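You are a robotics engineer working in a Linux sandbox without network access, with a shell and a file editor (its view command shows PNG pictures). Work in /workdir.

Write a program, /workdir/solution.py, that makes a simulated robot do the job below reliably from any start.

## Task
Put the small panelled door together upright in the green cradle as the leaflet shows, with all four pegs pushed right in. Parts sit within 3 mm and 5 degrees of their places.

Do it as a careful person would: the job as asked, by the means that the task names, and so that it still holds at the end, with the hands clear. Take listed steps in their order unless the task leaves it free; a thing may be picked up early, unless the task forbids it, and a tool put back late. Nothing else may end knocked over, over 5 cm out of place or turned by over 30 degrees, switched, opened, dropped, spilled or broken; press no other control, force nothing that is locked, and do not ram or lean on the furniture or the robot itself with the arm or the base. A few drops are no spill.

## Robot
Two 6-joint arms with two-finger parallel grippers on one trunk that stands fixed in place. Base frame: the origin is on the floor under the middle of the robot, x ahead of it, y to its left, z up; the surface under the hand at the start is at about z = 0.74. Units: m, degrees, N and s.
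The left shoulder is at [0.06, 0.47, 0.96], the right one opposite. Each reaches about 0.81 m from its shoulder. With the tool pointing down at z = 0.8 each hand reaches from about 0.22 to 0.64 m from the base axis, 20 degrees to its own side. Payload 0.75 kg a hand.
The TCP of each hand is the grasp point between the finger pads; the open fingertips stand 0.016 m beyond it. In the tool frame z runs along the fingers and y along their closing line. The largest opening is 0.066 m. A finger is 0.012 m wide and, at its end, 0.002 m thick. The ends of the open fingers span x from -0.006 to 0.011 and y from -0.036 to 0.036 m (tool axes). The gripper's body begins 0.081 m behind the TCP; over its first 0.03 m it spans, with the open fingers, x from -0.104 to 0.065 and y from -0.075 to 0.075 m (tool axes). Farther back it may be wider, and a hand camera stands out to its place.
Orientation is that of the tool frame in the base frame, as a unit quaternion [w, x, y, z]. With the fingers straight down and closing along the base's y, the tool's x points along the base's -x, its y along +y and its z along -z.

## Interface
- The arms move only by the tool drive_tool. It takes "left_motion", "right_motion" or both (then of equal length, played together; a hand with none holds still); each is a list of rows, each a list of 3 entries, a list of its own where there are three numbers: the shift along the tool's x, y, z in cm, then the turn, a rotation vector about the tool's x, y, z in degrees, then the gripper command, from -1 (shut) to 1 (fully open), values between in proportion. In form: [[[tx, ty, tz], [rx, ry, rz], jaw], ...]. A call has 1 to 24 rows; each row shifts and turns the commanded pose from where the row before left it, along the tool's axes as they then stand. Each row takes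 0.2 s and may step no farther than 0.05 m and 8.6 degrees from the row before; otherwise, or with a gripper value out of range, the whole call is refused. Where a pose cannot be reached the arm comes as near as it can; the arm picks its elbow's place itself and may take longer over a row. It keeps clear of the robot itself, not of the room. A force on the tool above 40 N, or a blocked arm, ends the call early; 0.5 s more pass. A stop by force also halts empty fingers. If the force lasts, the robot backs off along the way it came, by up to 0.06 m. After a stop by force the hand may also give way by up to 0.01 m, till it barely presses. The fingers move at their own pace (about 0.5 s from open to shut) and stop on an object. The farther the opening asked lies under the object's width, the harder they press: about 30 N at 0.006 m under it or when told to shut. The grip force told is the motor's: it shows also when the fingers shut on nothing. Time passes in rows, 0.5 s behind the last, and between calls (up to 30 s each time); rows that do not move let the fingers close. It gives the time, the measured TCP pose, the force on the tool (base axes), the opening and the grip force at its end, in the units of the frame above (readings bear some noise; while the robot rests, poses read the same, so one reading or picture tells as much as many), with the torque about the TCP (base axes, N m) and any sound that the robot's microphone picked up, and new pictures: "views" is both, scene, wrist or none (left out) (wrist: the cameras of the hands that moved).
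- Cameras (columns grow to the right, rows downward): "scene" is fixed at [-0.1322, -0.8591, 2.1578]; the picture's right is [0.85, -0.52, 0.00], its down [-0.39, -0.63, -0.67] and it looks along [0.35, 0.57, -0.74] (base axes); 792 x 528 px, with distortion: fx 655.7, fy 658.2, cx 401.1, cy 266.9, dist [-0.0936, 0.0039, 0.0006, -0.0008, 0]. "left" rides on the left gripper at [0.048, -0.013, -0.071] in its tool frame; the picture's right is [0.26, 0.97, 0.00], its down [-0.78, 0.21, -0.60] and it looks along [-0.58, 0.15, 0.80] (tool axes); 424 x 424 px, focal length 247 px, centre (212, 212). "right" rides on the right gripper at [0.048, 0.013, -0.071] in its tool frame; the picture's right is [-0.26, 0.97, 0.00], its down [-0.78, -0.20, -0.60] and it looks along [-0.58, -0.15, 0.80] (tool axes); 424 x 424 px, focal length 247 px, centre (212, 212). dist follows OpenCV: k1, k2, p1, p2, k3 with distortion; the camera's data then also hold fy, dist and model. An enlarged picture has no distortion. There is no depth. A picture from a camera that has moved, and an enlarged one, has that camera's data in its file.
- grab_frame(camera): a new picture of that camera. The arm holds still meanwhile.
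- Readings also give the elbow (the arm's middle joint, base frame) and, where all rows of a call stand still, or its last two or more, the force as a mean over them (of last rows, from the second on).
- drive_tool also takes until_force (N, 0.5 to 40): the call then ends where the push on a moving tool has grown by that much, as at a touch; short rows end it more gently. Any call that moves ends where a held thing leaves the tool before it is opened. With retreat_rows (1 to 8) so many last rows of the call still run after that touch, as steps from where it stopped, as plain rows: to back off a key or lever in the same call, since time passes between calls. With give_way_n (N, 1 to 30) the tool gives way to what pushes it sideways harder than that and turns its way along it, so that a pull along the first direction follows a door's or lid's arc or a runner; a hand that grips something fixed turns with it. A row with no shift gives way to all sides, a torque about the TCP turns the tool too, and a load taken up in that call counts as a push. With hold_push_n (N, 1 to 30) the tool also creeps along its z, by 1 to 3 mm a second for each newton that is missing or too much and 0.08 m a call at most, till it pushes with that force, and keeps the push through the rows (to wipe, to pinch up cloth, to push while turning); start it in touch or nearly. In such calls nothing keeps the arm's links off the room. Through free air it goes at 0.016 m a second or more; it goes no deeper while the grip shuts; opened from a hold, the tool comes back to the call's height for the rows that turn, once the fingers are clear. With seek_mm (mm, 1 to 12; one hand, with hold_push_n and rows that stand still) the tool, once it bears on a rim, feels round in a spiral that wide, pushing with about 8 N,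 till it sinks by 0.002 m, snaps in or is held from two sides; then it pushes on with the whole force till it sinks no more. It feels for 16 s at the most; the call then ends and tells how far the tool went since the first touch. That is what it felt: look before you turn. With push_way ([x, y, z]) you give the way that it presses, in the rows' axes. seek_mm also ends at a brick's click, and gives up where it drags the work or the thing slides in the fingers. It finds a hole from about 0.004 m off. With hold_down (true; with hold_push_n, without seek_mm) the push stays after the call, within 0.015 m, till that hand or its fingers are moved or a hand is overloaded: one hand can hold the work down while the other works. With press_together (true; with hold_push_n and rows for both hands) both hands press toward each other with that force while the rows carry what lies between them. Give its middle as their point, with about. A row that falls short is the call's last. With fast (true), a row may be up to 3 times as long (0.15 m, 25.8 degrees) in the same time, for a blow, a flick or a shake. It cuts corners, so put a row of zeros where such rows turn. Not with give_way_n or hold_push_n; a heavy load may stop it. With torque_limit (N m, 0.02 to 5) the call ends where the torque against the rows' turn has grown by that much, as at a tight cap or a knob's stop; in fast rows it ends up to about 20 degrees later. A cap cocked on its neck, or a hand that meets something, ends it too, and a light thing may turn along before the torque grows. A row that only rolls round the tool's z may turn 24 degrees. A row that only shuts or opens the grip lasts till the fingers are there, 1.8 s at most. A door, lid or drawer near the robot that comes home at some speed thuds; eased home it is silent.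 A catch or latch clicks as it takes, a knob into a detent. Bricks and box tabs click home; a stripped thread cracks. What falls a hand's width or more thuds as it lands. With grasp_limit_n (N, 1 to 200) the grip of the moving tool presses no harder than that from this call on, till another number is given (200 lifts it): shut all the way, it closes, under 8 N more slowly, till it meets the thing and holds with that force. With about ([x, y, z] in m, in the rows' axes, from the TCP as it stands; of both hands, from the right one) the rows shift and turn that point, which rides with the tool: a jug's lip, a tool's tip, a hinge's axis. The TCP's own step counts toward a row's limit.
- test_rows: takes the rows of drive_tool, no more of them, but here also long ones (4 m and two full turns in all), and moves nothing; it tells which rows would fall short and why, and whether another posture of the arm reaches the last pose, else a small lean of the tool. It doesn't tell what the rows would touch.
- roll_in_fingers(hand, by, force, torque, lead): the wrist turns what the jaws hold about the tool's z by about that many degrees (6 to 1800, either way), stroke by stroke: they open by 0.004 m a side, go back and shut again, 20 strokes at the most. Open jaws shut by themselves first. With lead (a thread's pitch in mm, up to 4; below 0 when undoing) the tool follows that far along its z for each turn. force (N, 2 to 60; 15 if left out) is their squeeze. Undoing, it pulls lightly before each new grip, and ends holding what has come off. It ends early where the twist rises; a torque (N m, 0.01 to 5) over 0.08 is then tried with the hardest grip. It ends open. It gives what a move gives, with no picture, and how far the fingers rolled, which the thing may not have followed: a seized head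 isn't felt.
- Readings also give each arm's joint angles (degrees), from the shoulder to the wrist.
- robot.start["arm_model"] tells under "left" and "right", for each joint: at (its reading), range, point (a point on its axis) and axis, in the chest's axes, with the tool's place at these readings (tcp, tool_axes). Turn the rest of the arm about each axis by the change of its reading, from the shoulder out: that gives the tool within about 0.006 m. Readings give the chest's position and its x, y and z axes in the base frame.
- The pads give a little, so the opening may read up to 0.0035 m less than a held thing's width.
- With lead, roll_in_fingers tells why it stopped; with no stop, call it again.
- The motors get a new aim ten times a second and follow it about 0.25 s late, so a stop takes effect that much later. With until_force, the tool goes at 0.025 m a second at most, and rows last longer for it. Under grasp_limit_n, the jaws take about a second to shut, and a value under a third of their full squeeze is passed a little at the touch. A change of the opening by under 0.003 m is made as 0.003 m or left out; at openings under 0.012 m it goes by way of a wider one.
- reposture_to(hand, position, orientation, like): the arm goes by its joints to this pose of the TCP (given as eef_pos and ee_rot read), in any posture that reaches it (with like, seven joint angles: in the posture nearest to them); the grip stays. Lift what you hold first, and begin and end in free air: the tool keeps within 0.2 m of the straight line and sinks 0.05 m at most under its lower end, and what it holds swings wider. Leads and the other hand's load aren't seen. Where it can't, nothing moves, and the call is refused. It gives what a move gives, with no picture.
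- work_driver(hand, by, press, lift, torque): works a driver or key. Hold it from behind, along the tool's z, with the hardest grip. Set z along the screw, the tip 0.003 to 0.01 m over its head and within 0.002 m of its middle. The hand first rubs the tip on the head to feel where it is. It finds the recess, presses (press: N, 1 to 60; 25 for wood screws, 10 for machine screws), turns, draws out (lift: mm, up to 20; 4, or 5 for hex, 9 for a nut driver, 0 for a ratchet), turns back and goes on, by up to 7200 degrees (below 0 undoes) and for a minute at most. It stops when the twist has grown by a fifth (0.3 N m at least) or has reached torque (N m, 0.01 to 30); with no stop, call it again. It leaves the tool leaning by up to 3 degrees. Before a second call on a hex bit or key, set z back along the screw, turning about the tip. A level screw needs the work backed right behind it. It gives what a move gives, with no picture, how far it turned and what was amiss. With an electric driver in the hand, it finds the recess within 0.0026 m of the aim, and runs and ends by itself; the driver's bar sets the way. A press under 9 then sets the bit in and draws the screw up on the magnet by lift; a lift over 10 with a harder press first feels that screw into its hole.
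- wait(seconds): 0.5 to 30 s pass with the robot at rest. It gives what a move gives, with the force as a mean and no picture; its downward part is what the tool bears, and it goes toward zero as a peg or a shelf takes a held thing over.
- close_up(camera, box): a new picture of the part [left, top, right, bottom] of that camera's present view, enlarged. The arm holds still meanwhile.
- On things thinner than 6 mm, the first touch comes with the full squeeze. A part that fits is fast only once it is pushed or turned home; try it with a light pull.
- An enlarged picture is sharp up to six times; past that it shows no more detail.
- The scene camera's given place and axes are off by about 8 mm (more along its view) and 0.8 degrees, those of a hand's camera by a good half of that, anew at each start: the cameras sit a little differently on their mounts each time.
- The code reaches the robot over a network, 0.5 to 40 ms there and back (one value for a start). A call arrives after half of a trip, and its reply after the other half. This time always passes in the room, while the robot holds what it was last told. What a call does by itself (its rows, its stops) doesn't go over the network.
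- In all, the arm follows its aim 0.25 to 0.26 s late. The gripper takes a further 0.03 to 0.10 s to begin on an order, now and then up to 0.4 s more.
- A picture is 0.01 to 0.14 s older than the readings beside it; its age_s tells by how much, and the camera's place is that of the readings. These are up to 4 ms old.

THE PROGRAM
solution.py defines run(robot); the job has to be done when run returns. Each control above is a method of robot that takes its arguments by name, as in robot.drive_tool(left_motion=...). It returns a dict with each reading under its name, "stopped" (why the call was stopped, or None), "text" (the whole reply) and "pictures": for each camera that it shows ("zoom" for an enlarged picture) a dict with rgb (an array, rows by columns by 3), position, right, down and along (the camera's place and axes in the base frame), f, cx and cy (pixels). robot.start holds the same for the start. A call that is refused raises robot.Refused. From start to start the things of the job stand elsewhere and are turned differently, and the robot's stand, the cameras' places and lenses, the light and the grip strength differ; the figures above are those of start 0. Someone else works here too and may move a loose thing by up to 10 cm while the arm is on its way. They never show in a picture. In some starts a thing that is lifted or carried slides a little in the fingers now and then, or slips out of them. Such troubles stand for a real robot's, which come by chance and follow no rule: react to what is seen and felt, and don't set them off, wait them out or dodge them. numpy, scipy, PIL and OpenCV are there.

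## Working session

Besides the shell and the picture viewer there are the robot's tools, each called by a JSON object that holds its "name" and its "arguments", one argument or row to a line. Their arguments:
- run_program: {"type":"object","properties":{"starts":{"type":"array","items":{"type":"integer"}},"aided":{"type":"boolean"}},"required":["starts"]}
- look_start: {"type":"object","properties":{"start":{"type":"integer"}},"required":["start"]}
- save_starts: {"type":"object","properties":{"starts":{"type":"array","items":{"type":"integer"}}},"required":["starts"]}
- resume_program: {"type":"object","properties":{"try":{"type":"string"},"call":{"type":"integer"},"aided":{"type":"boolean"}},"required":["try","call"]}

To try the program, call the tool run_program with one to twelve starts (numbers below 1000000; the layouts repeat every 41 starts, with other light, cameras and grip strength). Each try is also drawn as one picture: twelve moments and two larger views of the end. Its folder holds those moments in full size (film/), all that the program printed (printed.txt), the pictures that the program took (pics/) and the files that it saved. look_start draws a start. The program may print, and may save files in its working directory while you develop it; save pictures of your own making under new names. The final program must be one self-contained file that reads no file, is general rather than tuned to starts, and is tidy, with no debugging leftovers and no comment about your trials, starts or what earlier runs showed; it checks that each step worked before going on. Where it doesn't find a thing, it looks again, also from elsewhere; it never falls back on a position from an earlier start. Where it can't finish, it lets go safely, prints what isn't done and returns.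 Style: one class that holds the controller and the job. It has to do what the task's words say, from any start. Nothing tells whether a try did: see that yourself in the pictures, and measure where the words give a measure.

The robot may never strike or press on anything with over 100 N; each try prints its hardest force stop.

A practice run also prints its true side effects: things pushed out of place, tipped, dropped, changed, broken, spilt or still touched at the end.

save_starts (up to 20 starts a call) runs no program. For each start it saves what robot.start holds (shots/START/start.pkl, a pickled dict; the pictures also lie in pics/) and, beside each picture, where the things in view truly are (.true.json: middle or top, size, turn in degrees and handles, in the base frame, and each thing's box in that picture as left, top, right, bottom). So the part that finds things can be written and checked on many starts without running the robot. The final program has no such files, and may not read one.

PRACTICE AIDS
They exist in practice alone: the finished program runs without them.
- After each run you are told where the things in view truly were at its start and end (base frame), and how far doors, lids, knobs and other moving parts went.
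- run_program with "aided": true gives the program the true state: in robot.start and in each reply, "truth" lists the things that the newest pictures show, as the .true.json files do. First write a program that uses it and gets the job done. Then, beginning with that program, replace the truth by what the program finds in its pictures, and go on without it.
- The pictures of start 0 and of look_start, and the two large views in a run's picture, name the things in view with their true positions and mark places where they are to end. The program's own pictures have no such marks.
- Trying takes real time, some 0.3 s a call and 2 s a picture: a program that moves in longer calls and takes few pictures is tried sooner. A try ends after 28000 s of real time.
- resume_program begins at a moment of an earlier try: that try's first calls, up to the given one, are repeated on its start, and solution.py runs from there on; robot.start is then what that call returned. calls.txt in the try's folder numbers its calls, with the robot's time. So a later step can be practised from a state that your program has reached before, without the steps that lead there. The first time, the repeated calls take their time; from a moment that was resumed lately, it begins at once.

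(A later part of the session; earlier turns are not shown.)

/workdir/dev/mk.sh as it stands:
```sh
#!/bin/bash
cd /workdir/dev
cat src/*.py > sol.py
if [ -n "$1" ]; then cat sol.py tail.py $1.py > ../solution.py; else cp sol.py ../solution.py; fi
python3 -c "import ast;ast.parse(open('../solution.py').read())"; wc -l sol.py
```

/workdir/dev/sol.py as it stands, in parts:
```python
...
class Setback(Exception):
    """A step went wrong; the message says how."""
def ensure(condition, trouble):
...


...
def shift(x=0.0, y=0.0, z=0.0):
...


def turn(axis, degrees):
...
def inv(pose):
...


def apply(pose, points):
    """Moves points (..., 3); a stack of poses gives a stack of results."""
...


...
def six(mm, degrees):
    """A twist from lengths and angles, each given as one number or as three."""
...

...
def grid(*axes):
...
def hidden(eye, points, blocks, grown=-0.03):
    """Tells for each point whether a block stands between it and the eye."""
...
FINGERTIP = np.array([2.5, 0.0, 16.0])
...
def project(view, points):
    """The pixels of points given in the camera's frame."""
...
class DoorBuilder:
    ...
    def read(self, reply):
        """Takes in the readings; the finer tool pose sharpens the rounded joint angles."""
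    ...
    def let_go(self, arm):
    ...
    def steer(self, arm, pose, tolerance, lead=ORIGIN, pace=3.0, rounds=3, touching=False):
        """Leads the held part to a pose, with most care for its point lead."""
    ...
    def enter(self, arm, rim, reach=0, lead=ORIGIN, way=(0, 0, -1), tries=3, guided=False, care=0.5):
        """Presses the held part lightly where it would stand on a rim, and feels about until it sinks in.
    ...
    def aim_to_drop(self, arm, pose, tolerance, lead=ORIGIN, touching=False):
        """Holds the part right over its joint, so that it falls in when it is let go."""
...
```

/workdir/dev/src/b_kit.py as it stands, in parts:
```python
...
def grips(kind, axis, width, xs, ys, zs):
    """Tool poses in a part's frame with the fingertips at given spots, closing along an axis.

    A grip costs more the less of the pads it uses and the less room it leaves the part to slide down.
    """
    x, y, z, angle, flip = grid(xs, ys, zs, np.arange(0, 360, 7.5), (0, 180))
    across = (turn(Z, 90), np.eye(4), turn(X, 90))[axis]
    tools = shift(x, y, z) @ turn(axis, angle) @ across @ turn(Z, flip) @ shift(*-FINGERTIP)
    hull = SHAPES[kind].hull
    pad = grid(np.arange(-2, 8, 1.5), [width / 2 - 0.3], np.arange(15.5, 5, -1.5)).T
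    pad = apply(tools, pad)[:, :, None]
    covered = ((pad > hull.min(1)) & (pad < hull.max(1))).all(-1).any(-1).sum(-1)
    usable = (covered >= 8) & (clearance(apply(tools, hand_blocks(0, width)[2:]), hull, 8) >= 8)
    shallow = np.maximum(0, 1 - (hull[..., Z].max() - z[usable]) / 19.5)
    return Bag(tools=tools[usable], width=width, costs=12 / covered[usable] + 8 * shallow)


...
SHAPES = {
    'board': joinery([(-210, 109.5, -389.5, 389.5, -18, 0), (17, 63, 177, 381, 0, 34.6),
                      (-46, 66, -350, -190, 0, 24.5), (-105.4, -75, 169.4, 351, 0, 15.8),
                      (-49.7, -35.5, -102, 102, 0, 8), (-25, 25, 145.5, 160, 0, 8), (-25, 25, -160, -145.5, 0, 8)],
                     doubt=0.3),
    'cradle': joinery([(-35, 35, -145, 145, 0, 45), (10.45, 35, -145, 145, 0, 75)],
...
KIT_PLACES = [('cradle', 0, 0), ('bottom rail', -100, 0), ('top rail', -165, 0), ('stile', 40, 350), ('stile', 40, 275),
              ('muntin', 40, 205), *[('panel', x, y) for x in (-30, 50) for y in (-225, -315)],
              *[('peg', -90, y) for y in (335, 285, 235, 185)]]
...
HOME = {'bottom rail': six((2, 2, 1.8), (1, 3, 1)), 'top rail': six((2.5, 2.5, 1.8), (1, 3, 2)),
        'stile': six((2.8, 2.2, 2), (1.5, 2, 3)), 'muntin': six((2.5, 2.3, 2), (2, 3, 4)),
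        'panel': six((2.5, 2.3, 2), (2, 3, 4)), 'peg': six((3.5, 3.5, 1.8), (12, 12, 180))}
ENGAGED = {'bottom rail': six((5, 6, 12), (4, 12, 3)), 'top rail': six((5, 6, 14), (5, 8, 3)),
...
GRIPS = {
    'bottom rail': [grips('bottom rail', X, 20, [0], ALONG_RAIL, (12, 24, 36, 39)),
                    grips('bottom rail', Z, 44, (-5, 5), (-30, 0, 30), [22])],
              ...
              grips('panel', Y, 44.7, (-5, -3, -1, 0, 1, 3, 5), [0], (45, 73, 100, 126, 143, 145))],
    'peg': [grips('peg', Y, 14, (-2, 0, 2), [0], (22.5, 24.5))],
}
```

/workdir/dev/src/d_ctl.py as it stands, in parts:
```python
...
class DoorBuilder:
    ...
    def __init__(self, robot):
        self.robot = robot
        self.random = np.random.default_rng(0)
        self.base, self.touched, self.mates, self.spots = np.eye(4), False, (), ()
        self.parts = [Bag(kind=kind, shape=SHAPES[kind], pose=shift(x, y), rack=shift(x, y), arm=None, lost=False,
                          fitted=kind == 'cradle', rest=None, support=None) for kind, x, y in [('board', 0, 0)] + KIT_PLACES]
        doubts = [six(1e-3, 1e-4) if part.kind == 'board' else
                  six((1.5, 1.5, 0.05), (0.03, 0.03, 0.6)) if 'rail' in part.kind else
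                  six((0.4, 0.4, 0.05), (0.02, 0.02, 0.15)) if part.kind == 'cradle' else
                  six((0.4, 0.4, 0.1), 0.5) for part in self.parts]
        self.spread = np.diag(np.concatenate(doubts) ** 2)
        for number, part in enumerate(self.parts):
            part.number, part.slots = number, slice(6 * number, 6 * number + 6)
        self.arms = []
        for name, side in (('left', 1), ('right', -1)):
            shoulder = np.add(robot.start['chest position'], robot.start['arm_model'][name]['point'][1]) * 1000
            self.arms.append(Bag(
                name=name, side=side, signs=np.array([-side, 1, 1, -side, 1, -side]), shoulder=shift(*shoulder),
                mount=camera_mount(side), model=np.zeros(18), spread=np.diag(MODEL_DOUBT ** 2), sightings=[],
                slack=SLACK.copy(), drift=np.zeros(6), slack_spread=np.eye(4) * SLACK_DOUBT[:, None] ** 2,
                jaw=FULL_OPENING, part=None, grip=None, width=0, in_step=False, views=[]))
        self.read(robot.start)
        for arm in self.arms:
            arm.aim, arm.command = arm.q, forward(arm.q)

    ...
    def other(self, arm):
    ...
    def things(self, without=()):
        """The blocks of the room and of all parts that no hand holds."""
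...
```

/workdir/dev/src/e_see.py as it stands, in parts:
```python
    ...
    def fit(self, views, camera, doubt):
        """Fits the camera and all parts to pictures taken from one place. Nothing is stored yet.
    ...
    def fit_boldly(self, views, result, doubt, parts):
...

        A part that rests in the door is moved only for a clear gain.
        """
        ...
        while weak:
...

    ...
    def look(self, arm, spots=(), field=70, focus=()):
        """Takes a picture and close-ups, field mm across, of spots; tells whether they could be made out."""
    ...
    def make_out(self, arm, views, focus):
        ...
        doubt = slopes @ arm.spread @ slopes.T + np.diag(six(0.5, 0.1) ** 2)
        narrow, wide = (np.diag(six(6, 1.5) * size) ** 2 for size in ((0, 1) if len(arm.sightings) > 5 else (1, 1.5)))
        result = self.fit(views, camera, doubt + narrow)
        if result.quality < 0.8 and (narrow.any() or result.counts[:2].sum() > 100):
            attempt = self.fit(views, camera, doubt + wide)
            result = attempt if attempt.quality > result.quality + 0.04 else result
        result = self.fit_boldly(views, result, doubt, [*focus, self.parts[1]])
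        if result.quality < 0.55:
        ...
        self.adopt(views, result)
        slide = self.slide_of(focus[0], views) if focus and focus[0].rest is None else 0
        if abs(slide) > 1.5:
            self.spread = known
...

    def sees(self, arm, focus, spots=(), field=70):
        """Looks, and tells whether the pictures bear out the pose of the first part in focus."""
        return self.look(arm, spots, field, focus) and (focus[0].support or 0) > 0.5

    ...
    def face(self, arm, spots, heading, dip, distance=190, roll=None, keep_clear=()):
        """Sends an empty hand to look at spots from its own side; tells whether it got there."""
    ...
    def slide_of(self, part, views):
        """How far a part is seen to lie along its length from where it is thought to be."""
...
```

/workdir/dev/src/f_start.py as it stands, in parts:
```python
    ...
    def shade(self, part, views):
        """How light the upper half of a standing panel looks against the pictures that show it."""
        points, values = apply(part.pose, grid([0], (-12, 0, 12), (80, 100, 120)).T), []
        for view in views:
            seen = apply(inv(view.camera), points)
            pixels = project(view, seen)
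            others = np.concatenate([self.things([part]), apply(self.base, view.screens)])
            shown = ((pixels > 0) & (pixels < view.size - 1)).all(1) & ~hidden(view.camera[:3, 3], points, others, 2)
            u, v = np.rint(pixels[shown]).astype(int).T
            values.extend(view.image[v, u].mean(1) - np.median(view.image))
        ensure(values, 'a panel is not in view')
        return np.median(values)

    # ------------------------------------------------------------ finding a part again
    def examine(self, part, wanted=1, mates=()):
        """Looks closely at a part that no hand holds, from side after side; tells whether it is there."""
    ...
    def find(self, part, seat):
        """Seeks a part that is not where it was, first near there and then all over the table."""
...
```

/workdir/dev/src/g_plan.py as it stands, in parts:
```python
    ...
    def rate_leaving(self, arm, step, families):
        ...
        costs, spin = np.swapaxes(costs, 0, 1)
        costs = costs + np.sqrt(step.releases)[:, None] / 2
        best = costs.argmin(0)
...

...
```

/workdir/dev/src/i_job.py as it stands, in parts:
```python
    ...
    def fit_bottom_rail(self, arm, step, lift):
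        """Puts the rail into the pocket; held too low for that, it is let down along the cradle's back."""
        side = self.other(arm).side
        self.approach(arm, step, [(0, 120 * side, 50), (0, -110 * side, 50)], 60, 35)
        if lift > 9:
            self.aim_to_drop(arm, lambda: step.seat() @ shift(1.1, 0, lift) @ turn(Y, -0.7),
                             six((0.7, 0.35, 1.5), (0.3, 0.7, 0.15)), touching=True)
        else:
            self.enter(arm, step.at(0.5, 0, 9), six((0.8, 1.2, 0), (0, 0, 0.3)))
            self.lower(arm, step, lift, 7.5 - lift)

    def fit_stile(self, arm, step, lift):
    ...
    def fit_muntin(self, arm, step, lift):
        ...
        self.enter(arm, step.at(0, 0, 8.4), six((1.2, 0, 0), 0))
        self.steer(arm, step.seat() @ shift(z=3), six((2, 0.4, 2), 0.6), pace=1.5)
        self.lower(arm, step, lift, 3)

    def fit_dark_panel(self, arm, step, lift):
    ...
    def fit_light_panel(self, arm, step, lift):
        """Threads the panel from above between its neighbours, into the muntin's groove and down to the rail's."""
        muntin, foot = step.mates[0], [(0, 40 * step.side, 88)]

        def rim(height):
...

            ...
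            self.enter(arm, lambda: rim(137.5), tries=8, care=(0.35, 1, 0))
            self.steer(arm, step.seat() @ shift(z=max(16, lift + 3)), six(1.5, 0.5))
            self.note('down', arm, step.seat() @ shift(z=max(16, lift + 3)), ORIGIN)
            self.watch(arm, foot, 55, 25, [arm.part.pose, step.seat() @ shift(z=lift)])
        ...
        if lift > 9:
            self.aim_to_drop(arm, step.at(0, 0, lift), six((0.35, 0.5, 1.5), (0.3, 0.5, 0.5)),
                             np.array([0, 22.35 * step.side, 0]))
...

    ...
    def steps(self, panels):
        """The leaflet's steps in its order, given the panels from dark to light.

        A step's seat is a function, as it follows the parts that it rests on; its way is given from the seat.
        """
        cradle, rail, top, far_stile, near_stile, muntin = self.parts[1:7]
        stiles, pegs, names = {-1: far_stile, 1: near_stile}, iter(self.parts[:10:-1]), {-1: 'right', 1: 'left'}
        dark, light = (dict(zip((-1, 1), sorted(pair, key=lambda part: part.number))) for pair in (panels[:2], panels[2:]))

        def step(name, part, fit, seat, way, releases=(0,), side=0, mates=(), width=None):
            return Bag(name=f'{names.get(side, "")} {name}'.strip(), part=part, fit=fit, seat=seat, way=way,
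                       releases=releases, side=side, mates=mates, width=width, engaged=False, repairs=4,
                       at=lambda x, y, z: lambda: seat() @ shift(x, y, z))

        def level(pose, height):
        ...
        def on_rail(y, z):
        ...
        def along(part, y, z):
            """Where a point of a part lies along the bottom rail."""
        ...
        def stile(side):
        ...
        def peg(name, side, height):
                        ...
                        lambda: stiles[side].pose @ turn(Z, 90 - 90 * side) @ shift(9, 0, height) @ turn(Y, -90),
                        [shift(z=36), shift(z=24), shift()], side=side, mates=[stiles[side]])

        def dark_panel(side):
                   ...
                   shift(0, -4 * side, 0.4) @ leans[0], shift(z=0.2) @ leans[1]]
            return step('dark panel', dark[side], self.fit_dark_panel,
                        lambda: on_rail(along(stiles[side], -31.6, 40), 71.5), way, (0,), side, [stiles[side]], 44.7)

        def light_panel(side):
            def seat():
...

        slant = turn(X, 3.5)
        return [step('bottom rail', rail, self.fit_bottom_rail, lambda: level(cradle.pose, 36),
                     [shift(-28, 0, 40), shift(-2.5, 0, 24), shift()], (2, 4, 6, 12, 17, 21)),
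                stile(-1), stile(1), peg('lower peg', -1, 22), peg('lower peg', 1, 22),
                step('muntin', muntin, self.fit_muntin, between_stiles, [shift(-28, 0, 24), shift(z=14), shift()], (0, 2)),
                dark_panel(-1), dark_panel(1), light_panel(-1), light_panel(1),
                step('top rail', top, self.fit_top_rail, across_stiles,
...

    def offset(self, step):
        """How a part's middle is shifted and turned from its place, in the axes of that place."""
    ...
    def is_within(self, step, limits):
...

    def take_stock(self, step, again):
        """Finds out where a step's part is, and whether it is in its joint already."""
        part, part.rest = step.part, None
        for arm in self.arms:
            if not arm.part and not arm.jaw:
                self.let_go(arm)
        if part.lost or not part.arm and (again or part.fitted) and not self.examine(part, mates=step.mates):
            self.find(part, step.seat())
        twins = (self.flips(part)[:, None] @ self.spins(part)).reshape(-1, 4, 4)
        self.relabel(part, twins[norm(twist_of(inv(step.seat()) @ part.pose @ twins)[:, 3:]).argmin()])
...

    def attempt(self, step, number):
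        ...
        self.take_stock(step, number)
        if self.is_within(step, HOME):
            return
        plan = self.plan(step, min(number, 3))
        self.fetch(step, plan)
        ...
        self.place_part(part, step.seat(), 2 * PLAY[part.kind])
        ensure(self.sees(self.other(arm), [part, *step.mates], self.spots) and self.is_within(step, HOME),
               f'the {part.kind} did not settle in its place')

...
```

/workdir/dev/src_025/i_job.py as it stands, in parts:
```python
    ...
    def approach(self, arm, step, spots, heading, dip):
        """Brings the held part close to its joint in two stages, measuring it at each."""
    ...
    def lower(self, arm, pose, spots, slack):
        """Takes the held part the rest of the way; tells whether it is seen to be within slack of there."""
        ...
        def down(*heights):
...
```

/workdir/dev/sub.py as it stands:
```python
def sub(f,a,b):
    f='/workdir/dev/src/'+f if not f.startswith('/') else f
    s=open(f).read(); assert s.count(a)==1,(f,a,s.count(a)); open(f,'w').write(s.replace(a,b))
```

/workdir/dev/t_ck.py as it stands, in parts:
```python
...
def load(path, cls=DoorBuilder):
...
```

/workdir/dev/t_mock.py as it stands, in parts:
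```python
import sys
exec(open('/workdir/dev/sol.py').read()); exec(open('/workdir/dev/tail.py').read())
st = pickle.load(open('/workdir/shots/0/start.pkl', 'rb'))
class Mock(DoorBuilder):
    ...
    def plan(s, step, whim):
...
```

```bash
cd /workdir/dev; cat > /tmp/ed2.py <<'EOF'
import sys; sys.path.insert(0, '/workdir/dev')
from sub import sub
# bottom rail
sub('i_job.py', '''        """Puts the rail into the pocket; held too low for that, it is let down along the cradle's back."""
        side = self.other(arm).side
        self.approach(arm, step, [(0, 120 * side, 50), (0, -110 * side, 50)], 60, 35)
        if lift > 9:
            self.aim_to_drop(arm, lambda: step.seat() @ shift(1.1, 0, lift) @ turn(Y, -0.7),
                             six((0.7, 0.35, 1.5), (0.3, 0.7, 0.15)), touching=True)
        else:
            self.enter(arm, step.at(0.5, 0, 9), six((0.8, 1.2, 0), (0, 0, 0.3)))
            self.lower(arm, step, lift, 7.5 - lift)
''', '''        """Sets the rail aslant into the right end of the pocket, as the cradle's back leaves the fingers no room.

        Let go, its other end swings down.
        """
        side, shoulder = self.other(arm).side, np.array([0, -88.6, 0])

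        def slanted(y, z):
            return lambda: step.seat() @ shift(0.2, y, z) @ step.way[-1]

        self.approach(arm, step, [(0, 115 * side, 50), (0, -115 * side, 50)], 60, 35)
        if step.engaged:
            self.enter(arm, step.at(0.5, 0, 9), six((0.8, 1.2, 0), (0, 0, 0.3)))
            self.lower(arm, step, lift, 7.5 - lift)
        else:
            self.enter(arm, slanted(3, 5.8), six((1, 0, 0), 0), shoulder)
            self.aim_to_drop(arm, slanted(-0.2, lift + 0.5), six((1, 0.5, 1), (0.3, 0.7, 0.25)), shoulder, True)
''')
sub('i_job.py', '''        slant = turn(X, 3.5)
        return [step('bottom rail', rail, self.fit_bottom_rail, lambda: level(cradle.pose, 36),
                     [shift(-28, 0, 40), shift(-2.5, 0, 24), shift()], (2, 4, 6, 12, 17, 21)),
                stile(-1), stile(1), peg('lower peg', -1, 22), peg('lower peg', 1, 22),
                step('muntin', muntin, self.fit_muntin, between_stiles, [shift(-28, 0, 24), shift(z=14), shift()], (0, 2)),
''', '''        slant, tipped = turn(X, 3.5), shift(y=-125) @ turn(X, 5) @ shift(y=125)
        return [step('bottom rail', rail, self.fit_bottom_rail, lambda: level(cradle.pose, 36),
                     [shift(-28, 3, 30) @ tipped, shift(-2, 3, 14) @ tipped, tipped], (0, 2, 4, 6), reluctance=3),
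                stile(-1), stile(1), peg('lower peg', -1, 22), peg('lower peg', 1, 22),
                step('muntin', muntin, self.fit_muntin, between_stiles, [shift(-28, 0, 24), shift(z=14), shift()],
                     (0, 2), snug=1.2),
''')
sub('i_job.py', '''        def step(name, part, fit, seat, way, releases=(0,), side=0, mates=(), width=None):
            return Bag(name=f'{names.get(side, "")} {name}'.strip(), part=part, fit=fit, seat=seat, way=way,
                       releases=releases, side=side, mates=mates, width=width, engaged=False, repairs=4,
                       at=lambda x, y, z: lambda: seat() @ shift(x, y, z))
''', '''        def step(name, part, fit, seat, way, releases, side=0, mates=(), width=None, reluctance=0.5, snug=np.inf):
            return Bag(name=f'{names.get(side, "")} {name}'.strip(), part=part, fit=fit, seat=seat, way=way,
                       releases=releases, side=side, mates=mates, width=width, reluctance=reluctance, snug=snug,
                       engaged=False, repairs=4, at=lambda x, y, z: lambda: seat() @ shift(x, y, z))
''')
sub('i_job.py', '''        A step's seat is a function, as it follows the parts that it rests on; its way is given from the seat.
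''', '''        A step's seat is a function, as it follows the parts that it rests on; its way is given from the seat.
        The part may be let go at the heights in releases, which cost the more the greater the reluctance.
        It should sit within snug of its seat along the door, to leave room for its neighbours.
''')
sub('i_job.py', "[shift(z=36), shift(z=24), shift()], side=side, mates=[stiles[side]])", "[shift(z=36), shift(z=24), shift()], (0, 3, 6), side, [stiles[side]], reluctance=4)")
sub('i_job.py', '''            return step('dark panel', dark[side], self.fit_dark_panel,
                        lambda: on_rail(along(stiles[side], -31.6, 40), 71.5), way, (0,), side, [stiles[side]], 44.7)
''', '''            return step('dark panel', dark[side], self.fit_dark_panel,
                        lambda: on_rail(along(stiles[side], -31.6, 40), 71.5), way, (0,), side, [stiles[side]], 44.7,
                        snug=1.4)
''')
sub('g_plan.py', "costs = costs + np.sqrt(step.releases)[:, None] / 2", "costs = costs + np.sqrt(step.releases)[:, None] * step.reluctance")
sub('b_kit.py', "ALONG_RAIL, (12, 24, 36, 39))", "ALONG_RAIL, (12, 24, 28, 32, 36, 39))")
# snug
sub('i_job.py', '''    def take_stock(self, step, again):
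        """Finds out where a step's part is, and whether it is in its joint already."""
        part, part.rest = step.part, None
        for arm in self.arms:
            if not arm.part and not arm.jaw:
                self.let_go(arm)
        if part.lost or not part.arm and (again or part.fitted) and not self.examine(part, mates=step.mates):
            self.find(part, step.seat())
''', '''    def is_home(self, step, number):
        """Whether a part is in its place, and at the first tries also snugly so."""
        return self.is_within(step, HOME) and (number > 1 or abs(self.offset(step)[Y]) < step.snug)

    def take_stock(self, step, again):
        """Finds out where a step's part is, and whether it is in its joint already."""
        part = step.part
        for arm in self.arms:
            if not arm.part and not arm.jaw:
                self.let_go(arm)
        if not part.arm and (again or part.fitted or part.lost):
            part.rest = None
            if part.lost or not self.examine(part, mates=step.mates):
                self.find(part, step.seat())
''')
sub('i_job.py', '''        if self.is_within(step, HOME):
            return
        plan''', '''        if self.is_home(step, number):
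            return
        plan''')
sub('i_job.py', "self.spots) and self.is_within(step, HOME),", "self.spots) and self.is_home(step, number),")
sub('b_kit.py', "'panel': six((2.5, 2.3, 2), (2, 3, 4)), 'peg': six((3.5, 3.5, 1.8)", "'panel': six((2.5, 2.8, 2), (2, 3, 4)), 'peg': six((3.5, 3.5, 1.8)")
sub('d_ctl.py', '''        self.parts = [Bag(kind=kind, shape=SHAPES[kind], pose=shift(x, y), rack=shift(x, y), arm=None, lost=False,
                          fitted=kind == 'cradle', rest=None, support=None) for kind, x, y in [('board', 0, 0)] + KIT_PLACES]
''', '''        self.parts = [Bag(kind=kind, shape=SHAPES[kind], pose=shift(x, y), rack=shift(x, y), arm=None, lost=False,
                          fitted=kind == 'cradle', rest=None if kind == 'cradle' else shift(x, y), support=None)
                      for kind, x, y in [('board', 0, 0)] + KIT_PLACES]
''')
sub('e_see.py', "A part that rests in the door is moved only for a clear gain.", "A part that rests in its rack or in the door is moved only for a clear gain.")
sub('e_see.py', '''        slide = self.slide_of(focus[0], views) if focus and focus[0].rest is None else 0
''', '''        may_slide = focus and focus[0].rest is None and (focus[0].arm or focus[0].fitted)
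        slide = self.slide_of(focus[0], views) if may_slide else 0
''')
# wide refit
sub('e_see.py', '''        narrow, wide = (np.diag(six(6, 1.5) * size) ** 2 for size in ((0, 1) if len(arm.sightings) > 5 else (1, 1.5)))
        result = self.fit(views, camera, doubt + narrow)
        if result.quality < 0.8 and (narrow.any() or result.counts[:2].sum() > 100):
            attempt = self.fit(views, camera, doubt + wide)
            result = attempt if attempt.quality > result.quality + 0.04 else result
''', '''        fresh, wide = len(arm.sightings) <= 5, np.diag(six(6, 1.5) ** 2)
        result = self.fit(views, camera, doubt + fresh * wide)
        if result.quality < 0.8 if fresh else result.quality < 0.55 and result.counts[:2].sum() > 100:
            attempt = self.fit(views, camera, doubt + (1 + fresh) * wide)
            result = attempt if attempt.quality > result.quality + (0.04 if fresh else 0.15) else result
''')
sub('e_see.py', "(focus[0].support or 0) > 0.5", "(focus[0].support or 0) > 0.45")
# pegs
sub('b_kit.py', "    covered = ((pad > hull.min(1)) & (pad < hull.max(1))).all(-1).any(-1).sum(-1)",
 "    core = hull * (0.25, 1, 1) if SHAPES[kind].rods else hull\n    covered = ((pad > core.min(1)) & (pad < core.max(1))).all(-1).any(-1).sum(-1)")
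sub('b_kit.py', "(-2, 0, 2), [0], (22.5, 24.5))", "(-3, -2, 0, 2, 3), [0], (22.5, 24.5))")
# muntin and light panel
sub('i_job.py', '''        self.steer(arm, step.seat() @ shift(z=3), six((2, 0.4, 2), 0.6), pace=1.5)
        self.lower(arm, step, lift, 3)
''', '''        self.lower(arm, step, lift + 1, 2)
        self.aim_to_drop(arm, step.at(0, 0, lift + 1), six((2, 0.35, 1), (0.4, 1, 1)), touching=True)
''')
sub('i_job.py', '''        muntin, foot = step.mates[0], [(0, 40 * step.side, 88)]
''', '''        muntin, foot, outward = step.mates[0], [(0, 40 * step.side, 88)], 0.6 * step.side
''')
sub('i_job.py', '''            self.steer(arm, step.seat() @ shift(z=max(16, lift + 3)), six(1.5, 0.5))
''', '''            self.steer(arm, step.seat() @ shift(0, outward, max(16, lift + 3)), six(1.5, 0.5))
''')
sub('i_job.py', "self.aim_to_drop(arm, step.at(0, 0, lift), six((0.35, 0.5, 1.5), (0.3, 0.5, 0.5)),", "self.aim_to_drop(arm, step.at(0, outward, lift), six((0.35, 0.5, 1.5), (0.3, 0.5, 0.5)),")
# shade
sub('f_start.py', '''        points, values = apply(part.pose, grid([0], (-12, 0, 12), (80, 100, 120)).T), []
        for view in views:
            seen = apply(inv(view.camera), points)
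            pixels = project(view, seen)
            others = np.concatenate([self.things([part]), apply(self.base, view.screens)])
            shown = ((pixels > 0) & (pixels < view.size - 1)).all(1) & ~hidden(view.camera[:3, 3], points, others, 2)
            u, v = np.rint(pixels[shown]).astype(int).T
            values.extend(view.image[v, u].mean(1) - np.median(view.image))
        ensure(values, 'a panel is not in view')
        return np.median(values)
''', '''        values = []
        for heading in (30, 0, 60, -20, 80):
            points = apply(part.pose, grid([0], (-12, 0, 12), (80, 100, 120)).T)
            for view in views:
                pixels = project(view, apply(inv(view.camera), points))
                others = np.concatenate([self.things([part]), apply(self.base, view.screens)])
                shown = ((pixels > 0) & (pixels < view.size - 1)).all(1)
                u, v = np.rint(pixels[shown & ~hidden(view.camera[:3, 3], points, others, 2)]).astype(int).T
                values.extend(view.image[v, u].mean(1) - np.median(view.image))
            if len(values) >= 6:
                return np.median(values)
            arm = self.arms[int(apply(inv(self.base), points[0])[Y] < 0)]
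            views = arm.views if self.face(arm, points[4], heading, 30, 280) and self.look(arm) else []
        raise Setback('a panel is not to be seen')
''')
EOF
python3 /tmp/ed2.py; ./mk.sh x7; cat t_mock.py; cat x5.py go.sh
```

```text
2012 sol.py
import sys
exec(open('/workdir/dev/sol.py').read()); exec(open('/workdir/dev/tail.py').read())
st = pickle.load(open('/workdir/shots/0/start.pkl', 'rb'))
class Mock(DoorBuilder):
    verbose = 0
    def __init__(s, cx, cy, seed):
        super().__init__(Bag(start=st)); s.base = inv(shift(cx, cy, 759)); s.t = 0; s.random = np.random.default_rng(seed); s.pics = 0; s.calls = 0; s.info = ''
        for a in s.arms:
            a.slack = a.slack * 0; a.model[6:12] = s.random.normal(0, 2, 6); a.q = a.aim = s.rest_joints(a); a.in_step = True; a.sightings = [0] * 7
    def learn_slack(s, *a): pass
    def send(s, arm, aims, **o):
        aims = np.array(aims); s.t += 0.5 + 0.2 * len(aims); s.calls += 1
        fixed = np.concatenate([s.things(), s.body(s.other(arm))])
        g = clearance(s.body(arm, aims, loaded=False)[:, 2:], fixed, 3).min()
        where = ' '.join(sys._getframe(k).f_code.co_name for k in (2, 3, 4))
        if g < 1: print('      TOUCH', arm.name, round(g, 1), where)
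        room = np.minimum(aims - JOINT_LOW, JOINT_HIGH - aims).min(0)
        if room.min() < -0.5: print('      LIMIT', arm.name, room, where)
        arm.aim = arm.q = aims[-1]
        arm.opening = arm.jaw or arm.width - 0.7
        if arm.part: arm.part.pose = s.tool(arm) @ arm.grip
        return True
    def turn_round(s, *a): return False
    def look(s, arm, spots=(), field=70, focus=()):
        spots = np.reshape(spots, (-1, 3)); s.pics += 1 + len(spots)
        view = Bag(f=WRIST_FOCUS, centre=np.array([212., 212]), size=np.array([424, 424]), screens=s.screens(arm.name))
        m = s.marks(view, s.tool(arm) @ s.lens(arm), s.poses()); n = np.bincount(m.owner, minlength=15)
        for p in s.parts: p.support = 1.0 if n[p.number] >= (3 if len(spots) else 10) else None
        if focus and focus[0].support is None: print('      UNSEEN', arm.name, focus[0].kind, n[focus[0].number], sys._getframe(1).f_code.co_name)
        return True
    def viewpoint(s, *a, **k):
        q = super().viewpoint(*a, **k)
        if q is None: print('      NO VIEWPOINT', a[0].name, a[1:4])
        return q
    def move(s, arm, *a, **k):
        t = time.time(); ok = super().move(arm, *a, **k)
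        if not ok or time.time() - t > 5: print('      MOVE', ok, arm.name, f'{time.time() - t:.1f}s', sys._getframe(1).f_code.co_name)
        return ok
    def plan(s, step, whim):
        t = time.time(); p = super().plan(step, whim); twin = np.eye(4) if p.twin is None else p.twin
        s.info = f'cost {p.cost:.1f} lift {getattr(p, "lift", None)} dt={time.time() - t:.1f} ' + ' '.join(f'{a.name} {w} {apply(twin @ g, FINGERTIP).round()} {(step.seat() @ twin @ g)[:3, 2]}' for a, g, w in p.holds)
        return p
if __name__ == '__main__':
    for arg in sys.argv[1:]:
        cx, cy, seed = map(int, arg.split(','))
        d = Mock(cx, cy, seed); print('LAYOUT', arg)
        for k, step in enumerate(d.steps([d.parts[k] for k in (7, 10, 8, 9)])):
            t, t0 = time.time(), d.t; ok = d.do(step, 2)
            print(f'  {k} {step.part.kind} {"ok" if ok else "FAILED"} sim {d.t - t0:.0f} cpu {time.time() - t:.0f}', d.info, flush=True)
            if not ok:
                for a in d.arms: a.part = None; a.q = a.aim = d.rest_joints(a)
                step.part.arm = None; step.part.pose = step.seat(); step.part.fitted = True
        print('  total', d.t, d.calls, d.pics)

def run(robot):
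    d = Dev(robot); steps = d.restore(CK)
    with contextlib.suppress(SystemExit):
        for k in range(FIRST, LAST + 1):
            d.repair(steps[:k])
            d.do(steps[k], 5)
    d.keep_time()
#!/bin/bash
# go.sh xN checkpoint first last
cd /workdir/dev; ./mk.sh $1
echo "CK, FIRST, LAST = '/workdir/runs/$2', $3, $4" >> ../solution.py
```

```bash
cd /workdir/dev; (python3 t_mock.py 520,20,1 > m1.txt 2>&1 &  python3 t_mock.py 560,-30,2 > m2.txt 2>&1; wait); cut -c1-200 m1.txt m2.txt
```

```text
LAYOUT 520,20,1
  0 bottom rail ok sim 47 cpu 2 cost 6.8 lift 0 dt=0.8 left 20 [ 0. 15. 32.] [ 0.   -0.61 -0.79]
  1 stile ok sim 101 cpu 5 cost 8.9 lift 0 dt=3.3 left 35.8 [ -3.   0. 155.] [-0.5   0.   -0.87] right 35.8 [ 3.  0. 55.] [ 0.87 -0.   -0.5 ]
  2 stile ok sim 60 cpu 1 cost 3.5 lift 0 dt=0.3 left 20.0 [ 0.  0. 75.] [ 0.   -0.71 -0.71]
      UNSEEN right peg 1 sees
  3 peg ok sim 65 cpu 5 cost 10.6 lift 0 dt=3.8 left 14 [-3. -1. 24.] [ 0.71 -0.27 -0.65]
      UNSEEN right peg 0 sees
  4 peg ok sim 56 cpu 3 cost 9.9 lift 0 dt=1.7 left 14 [-3.  1. 24.] [ 0.71  0.27 -0.65]
  5 muntin ok sim 59 cpu 1 cost 3.3 lift 0 dt=0.5 left 30 [-3.  0. 45.] [ 0.61  0.   -0.79]
  6 panel ok sim 73 cpu 2 cost 5.3 lift 0 dt=0.6 right 44.7 [  1.   0. 126.] [ 0.97  0.   -0.26]
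  7 panel ok sim 126 cpu 6 cost 12.6 lift 0 dt=2.3 right 6.5 [  0. -10.  65.] [ 0.    0.97 -0.26] left 44.7 [  1.   0. 126.] [ 0.97  0.   -0.26]
  8 panel ok sim 77 cpu 3 cost 7.8 lift 31 dt=2.0 right 44.7 [  5.   0. 126.] [ 0.92  0.   -0.38]
  9 panel ok sim 73 cpu 3 cost 8.4 lift 31 dt=1.8 right 44.7 [  1.   0. 126.] [1. 0. 0.]
  10 top rail ok sim 72 cpu 2 cost 5.1 lift 0 dt=0.3 left 20 [ 0. 30.  9.] [ 0.   -0.61 -0.79]
  11 peg ok sim 54 cpu 3 cost 9.0 lift 0 dt=2.8 left 14 [-1. -3. 22.] [ 0.97 -0.24 -0.1 ]
      UNSEEN right peg 0 sees
  12 peg ok sim 54 cpu 3 cost 8.2 lift 0 dt=2.5 left 14 [ 0.  0. 22.] [ 1. -0. -0.]
  total 918.4999999999997 299 194
LAYOUT 560,-30,2
  0 bottom rail ok sim 46 cpu 2 cost 8.2 lift 0 dt=0.7 right 20 [ 0. 15. 32.] [ 0.    0.71 -0.71]
  1 stile ok sim 102 cpu 5 cost 9.2 lift 0 dt=3.1 left 35.8 [ -3.   0. 155.] [-0.26  0.   -0.97] right 35.8 [ 3.  0. 55.] [ 0.87 -0.   -0.5 ]
  2 stile ok sim 64 cpu 1 cost 3.4 lift 0 dt=0.5 left 35.8 [-3.  0. 75.] [ 0.61  0.   -0.79]
right lower peg: the peg lies badly for fitting
      TOUCH right 0.2 follow glide steer
      UNSEEN left peg 0 sees
      TOUCH right 0.2 set_jaw back_off let_go
      TOUCH right 0.2 follow glide back_off
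  3 peg ok sim 115 cpu 6 cost 10.1 lift 0 dt=1.5 right 14 [-2.  0. 24.] [ 0.61 -0.   -0.79]
      UNSEEN right peg 0 sees
  4 peg ok sim 55 cpu 2 cost 10.0 lift 0 dt=1.7 left 14 [-3. -0. 25.] [ 0.71 -0.   -0.71]
  5 muntin ok sim 65 cpu 1 cost 4.5 lift 0 dt=0.5 left 30 [-3.  0. 65.] [ 0.92  0.   -0.38]
  6 panel ok sim 75 cpu 2 cost 5.4 lift 0 dt=0.5 right 44.7 [  1.   0. 126.] [ 0.97  0.   -0.26]
  7 panel ok sim 103 cpu 4 cost 13.3 lift 0 dt=2.0 right 6.5 [  0. -10.  45.] [ 0.    0.92 -0.38] left 44.7 [  1.   0. 126.] [ 0.97  0.   -0.26]
  8 panel ok sim 89 cpu 2 cost 7.8 lift 31 dt=1.4 right 44.7 [  5.   0. 126.] [ 0.92  0.   -0.38]
  9 panel ok sim 75 cpu 3 cost 7.8 lift 31 dt=1.6 right 44.7 [  3.   0. 126.] [ 0.97  0.   -0.26]
  10 top rail ok sim 64 cpu 3 cost 8.2 lift 0 dt=2.4 right 20 [  0. -15.  27.] [ 0.    0.79 -0.61]
  11 peg ok sim 60 cpu 4 cost 10.7 lift 0 dt=3.4 left 14 [-0. -3. 25.] [ 0.79 -0.61 -0.  ]
      UNSEEN right peg 1 sees
  12 peg ok sim 57 cpu 3 cost 8.2 lift 0 dt=2.4 left 14 [ 0.  0. 22.] [ 1. -0. -0.]
  total 969.3999999999994 320 198
```

```bash
cd /workdir/dev; cat > /tmp/ed3.py <<'EOF'
import sys; sys.path.insert(0, '/workdir/dev')
from sub import sub
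sub('b_kit.py', '''    pad = grid(np.arange(-2, 8, 1.5), [width / 2 - 0.3], np.arange(15.5, 5, -1.5)).T
    pad = apply(tools, pad)[:, :, None]
    core = hull * (0.25, 1, 1) if SHAPES[kind].rods else hull
    covered = ((pad > core.min(1)) & (pad < core.max(1))).all(-1).any(-1).sum(-1)
''', '''    if SHAPES[kind].rods:
        core = apply(inv(tools), grid([0], [0], np.arange(*SHAPES[kind].rods[-1][:2], 0.4)).T) - FINGERTIP
        covered = ((abs(core[..., X]) < 4.5) & (core[..., Z] < -1)).sum(-1)
    else:
        pad = apply(tools, grid(np.arange(-2, 8, 1.5), [width / 2 - 0.3], np.arange(15.5, 5, -1.5)).T)[:, :, None]
        covered = ((pad > hull.min(1)) & (pad < hull.max(1))).all(-1).any(-1).sum(-1)
''')
sub('b_kit.py', "(-3, -2, 0, 2, 3), [0], (22.5, 24.5))", "(-2.5, 0, 2.5), [0], (22.5, 24.5))")
sub('i_job.py', "turn(X, 5) @ shift(y=125)", "turn(X, 6) @ shift(y=125)")
sub('i_job.py', "self.enter(arm, slanted(3, 5.8), six((1, 0, 0), 0), shoulder)", "self.enter(arm, slanted(3, 5.2), six((1, 0, 0), 0), shoulder)")
EOF
python3 /tmp/ed3.py; ./mk.sh x7; cat > t_p.py <<'EOF'
src = open('/workdir/dev/t_mock.py').read().split("if __name__")[0]; exec(src)
for arg in sys.argv[2:]:
    cx, cy, seed = map(int, arg.split(','))
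    d = Mock(cx, cy, seed); print('LAYOUT', arg)
    for k, step in enumerate(d.steps([d.parts[k] for k in (7, 10, 8, 9)])):
        if k in eval(sys.argv[1]):
            d.plan(step, 0); print('  ', k, d.info, flush=True)
        step.part.pose = step.seat(); step.part.fitted = True
EOF
grep -h "base\b" /dev/null; python3 - <<'EOF'
import glob, json
for f in sorted(glob.glob('/workdir/shots/*/pics/*scene*.true.json'), key=lambda f: int(f.split('/')[3])):
    T = json.load(open(f)); T = T if isinstance(T, list) else T.get('things', T)
    for t in T:
        if 'cradle' in t['name']: print(f.split('/')[3], t.get('centre'), t.get('yaw'), end=' | ')
EOF
echo; python3 t_p.py "(0,3,4,11,12)" 520,20,1 560,-30,2 560,60,3 480,-30,4
```

```text
2014 sol.py
0 [0.52, 0.02, 0.797] -90.0 | 1 [0.52, 0.02, 0.797] -90.0 | 2 [0.52, 0.02, 0.797] -90.0 | 3 [0.52, 0.02, 0.797] -90.0 | 4 [0.52, 0.12, 0.797] -90.0 | 5 [0.47, 0.07, 0.797] -90.0 | 6 [0.52, 0.02, 0.797] -90.0 | 7 [0.52, 0.02, 0.797] -90.0 | 8 [0.52, 0.07, 0.797] -90.0 | 9 [0.52, 0.02, 0.797] -90.0 | 11 [0.57, 0.07, 0.797] -90.0 | 12 [0.52, 0.02, 0.797] -90.0 | 13 [0.52, 0.02, 0.797] -90.0 | 14 [0.47, 0.02, 0.797] -90.0 | 15 [0.47, 0.02, 0.797] -90.0 | 16 [0.52, 0.02, 0.797] -90.0 | 17 [0.57, 0.07, 0.797] -90.0 | 18 [0.52, 0.02, 0.797] -90.0 | 19 [0.52, 0.02, 0.797] -90.0 | 
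LAYOUT 520,20,1
   0 cost 6.0 lift 0 dt=0.9 left 20 [ 0. 30. 28.] [ 0.   -0.5  -0.87]
   3 cost 10.5 lift 0 dt=2.1 left 14 [-2. -1. 24.] [ 0.79 -0.23 -0.56]
   4 cost 9.7 lift 0 dt=0.8 left 14 [-2.  1. 24.] [ 0.79  0.23 -0.56]
   11 cost 8.8 lift 0 dt=2.3 left 14 [-1. -2. 22.] [ 0.97 -0.24 -0.1 ]
   12 cost 8.1 lift 0 dt=1.7 left 14 [ 0.  0. 22.] [1. 0. 0.]
LAYOUT 560,-30,2
   0 cost 6.9 lift 0 dt=0.5 right 20 [ 0.  0. 32.] [ 0.    0.61 -0.79]
   3 cost 46.3 lift None dt=0.6 left 14 [ 1. -2. 22.] [ 0.99 -0.12  0.05]
   4 cost 9.8 lift 0 dt=1.0 left 14 [-2.  0. 24.] [ 0.87  0.   -0.5 ]
   11 cost 10.5 lift 0 dt=1.1 left 14 [-0. -2. 25.] [ 0.79 -0.61 -0.  ]
   12 cost 8.2 lift 0 dt=1.3 left 14 [ 0.  0. 22.] [ 1. -0. -0.]
LAYOUT 560,60,3
   0 cost 6.6 lift 0 dt=0.4 left 20 [ 0. 30. 28.] [ 0.   -0.61 -0.79]
   3 cost 10.7 lift 0 dt=0.6 left 14 [-2. -1. 24.] [ 0.71 -0.27 -0.65]
   4 cost 9.8 lift 0 dt=0.6 left 14 [-2.  1. 25.] [ 0.79  0.23 -0.56]
   11 cost 8.6 lift 0 dt=2.1 left 14 [-0. -0. 22.] [ 0.99 -0.12 -0.05]
   12 cost 8.1 lift 0 dt=2.5 left 14 [ 0.  0. 22.] [1. 0. 0.]
LAYOUT 480,-30,4
   0 cost 5.1 lift 0 dt=0.9 right 20 [ 0. 15. 28.] [ 0.    0.26 -0.97]
   3 cost 10.1 lift 0 dt=2.0 right 14 [-2.  0. 25.] [ 0.79 -0.   -0.61]
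   4 cost 9.7 lift 0 dt=0.7 left 14 [-2.  1. 24.] [ 0.79  0.23 -0.56]
   11 cost 9.8 lift 0 dt=2.4 left 14 [-1. -2. 24.] [ 0.87 -0.46 -0.19]
   12 cost 8.1 lift 0 dt=3.1 left 14 [ 0.  0. 22.] [ 1. -0. -0.]
```

```bash
cd /workdir; du -sh runs; df -h . | tail -1; free -g | head -2; tail -3 runs/027_start6/log.txt | cut -c1-200; cat runs/027_start6/printed.txt | tail -3; tail -2 runs/027_start12/log.txt | cut -c1-200; cd dev; ./mk.sh x7
```

```text
2.8G	runs
/dev/vda        252G  4.3G   77G   6% /
               total        used        free      shared  buff/cache   available
Mem:               3           0           3           0           0           3
[43 t=136 r=204] plan bottom rail  cost 5.4 lift 21 dt=1.6 [('left', 20.0, array([ 0.,  0., 24.]), array([ 0.  , -0.5 , -0.87]))] None
[46 t=143 r=216] look left True q=0.94 n=1 dt=1.7 cam [-0.39 -0.03  0.13 -0.01 -0.05  0.03] weak {} 
        focus 0.99 [-0.01  0.   -0.    0.    0.01 -0.  ] sd [0.05 0.06 0.04 0.02 0.03 0.02]
[33 t=106 r=190] look right True q=0.94 n=1 dt=1.9 cam [ 0.48 -0.14 -0.2   0.02 -0.13  0.03] weak {}
[36 t=117 r=204] look right True q=0.87 n=1 dt=1.4 cam [ 0.41 -0.08 -0.12 -0.04 -0.04 -0.01] weak {'muntin6': 0.52}
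2014 sol.py
```

```bash
cd /workdir/dev; cat > /tmp/mem.py <<'EOF'
import resource, sys, time
t = time.process_time()
exec(open('/workdir/dev/t_mock.py').read().split("if __name__")[0])
rss = lambda: resource.getrusage(0).ru_maxrss // 1024
print('import', rss(), time.process_time() - t)
d = Mock(520, 20, 1)
for k, step in enumerate(d.steps([d.parts[k] for k in (7, 10, 8, 9)])):
    d.plan(step, 0); print(k, rss(), end=' | '); step.part.pose = step.seat(); step.part.fitted = True
EOF
python3 /tmp/mem.py
```

```text
import 115 1.919442203
0 115 | 1 161 | 2 161 | 3 171 | 4 173 | 5 173 | 6 173 | 7 173 | 8 173 | 9 173 | 10 173 | 11 176 | 12 176 | 
```

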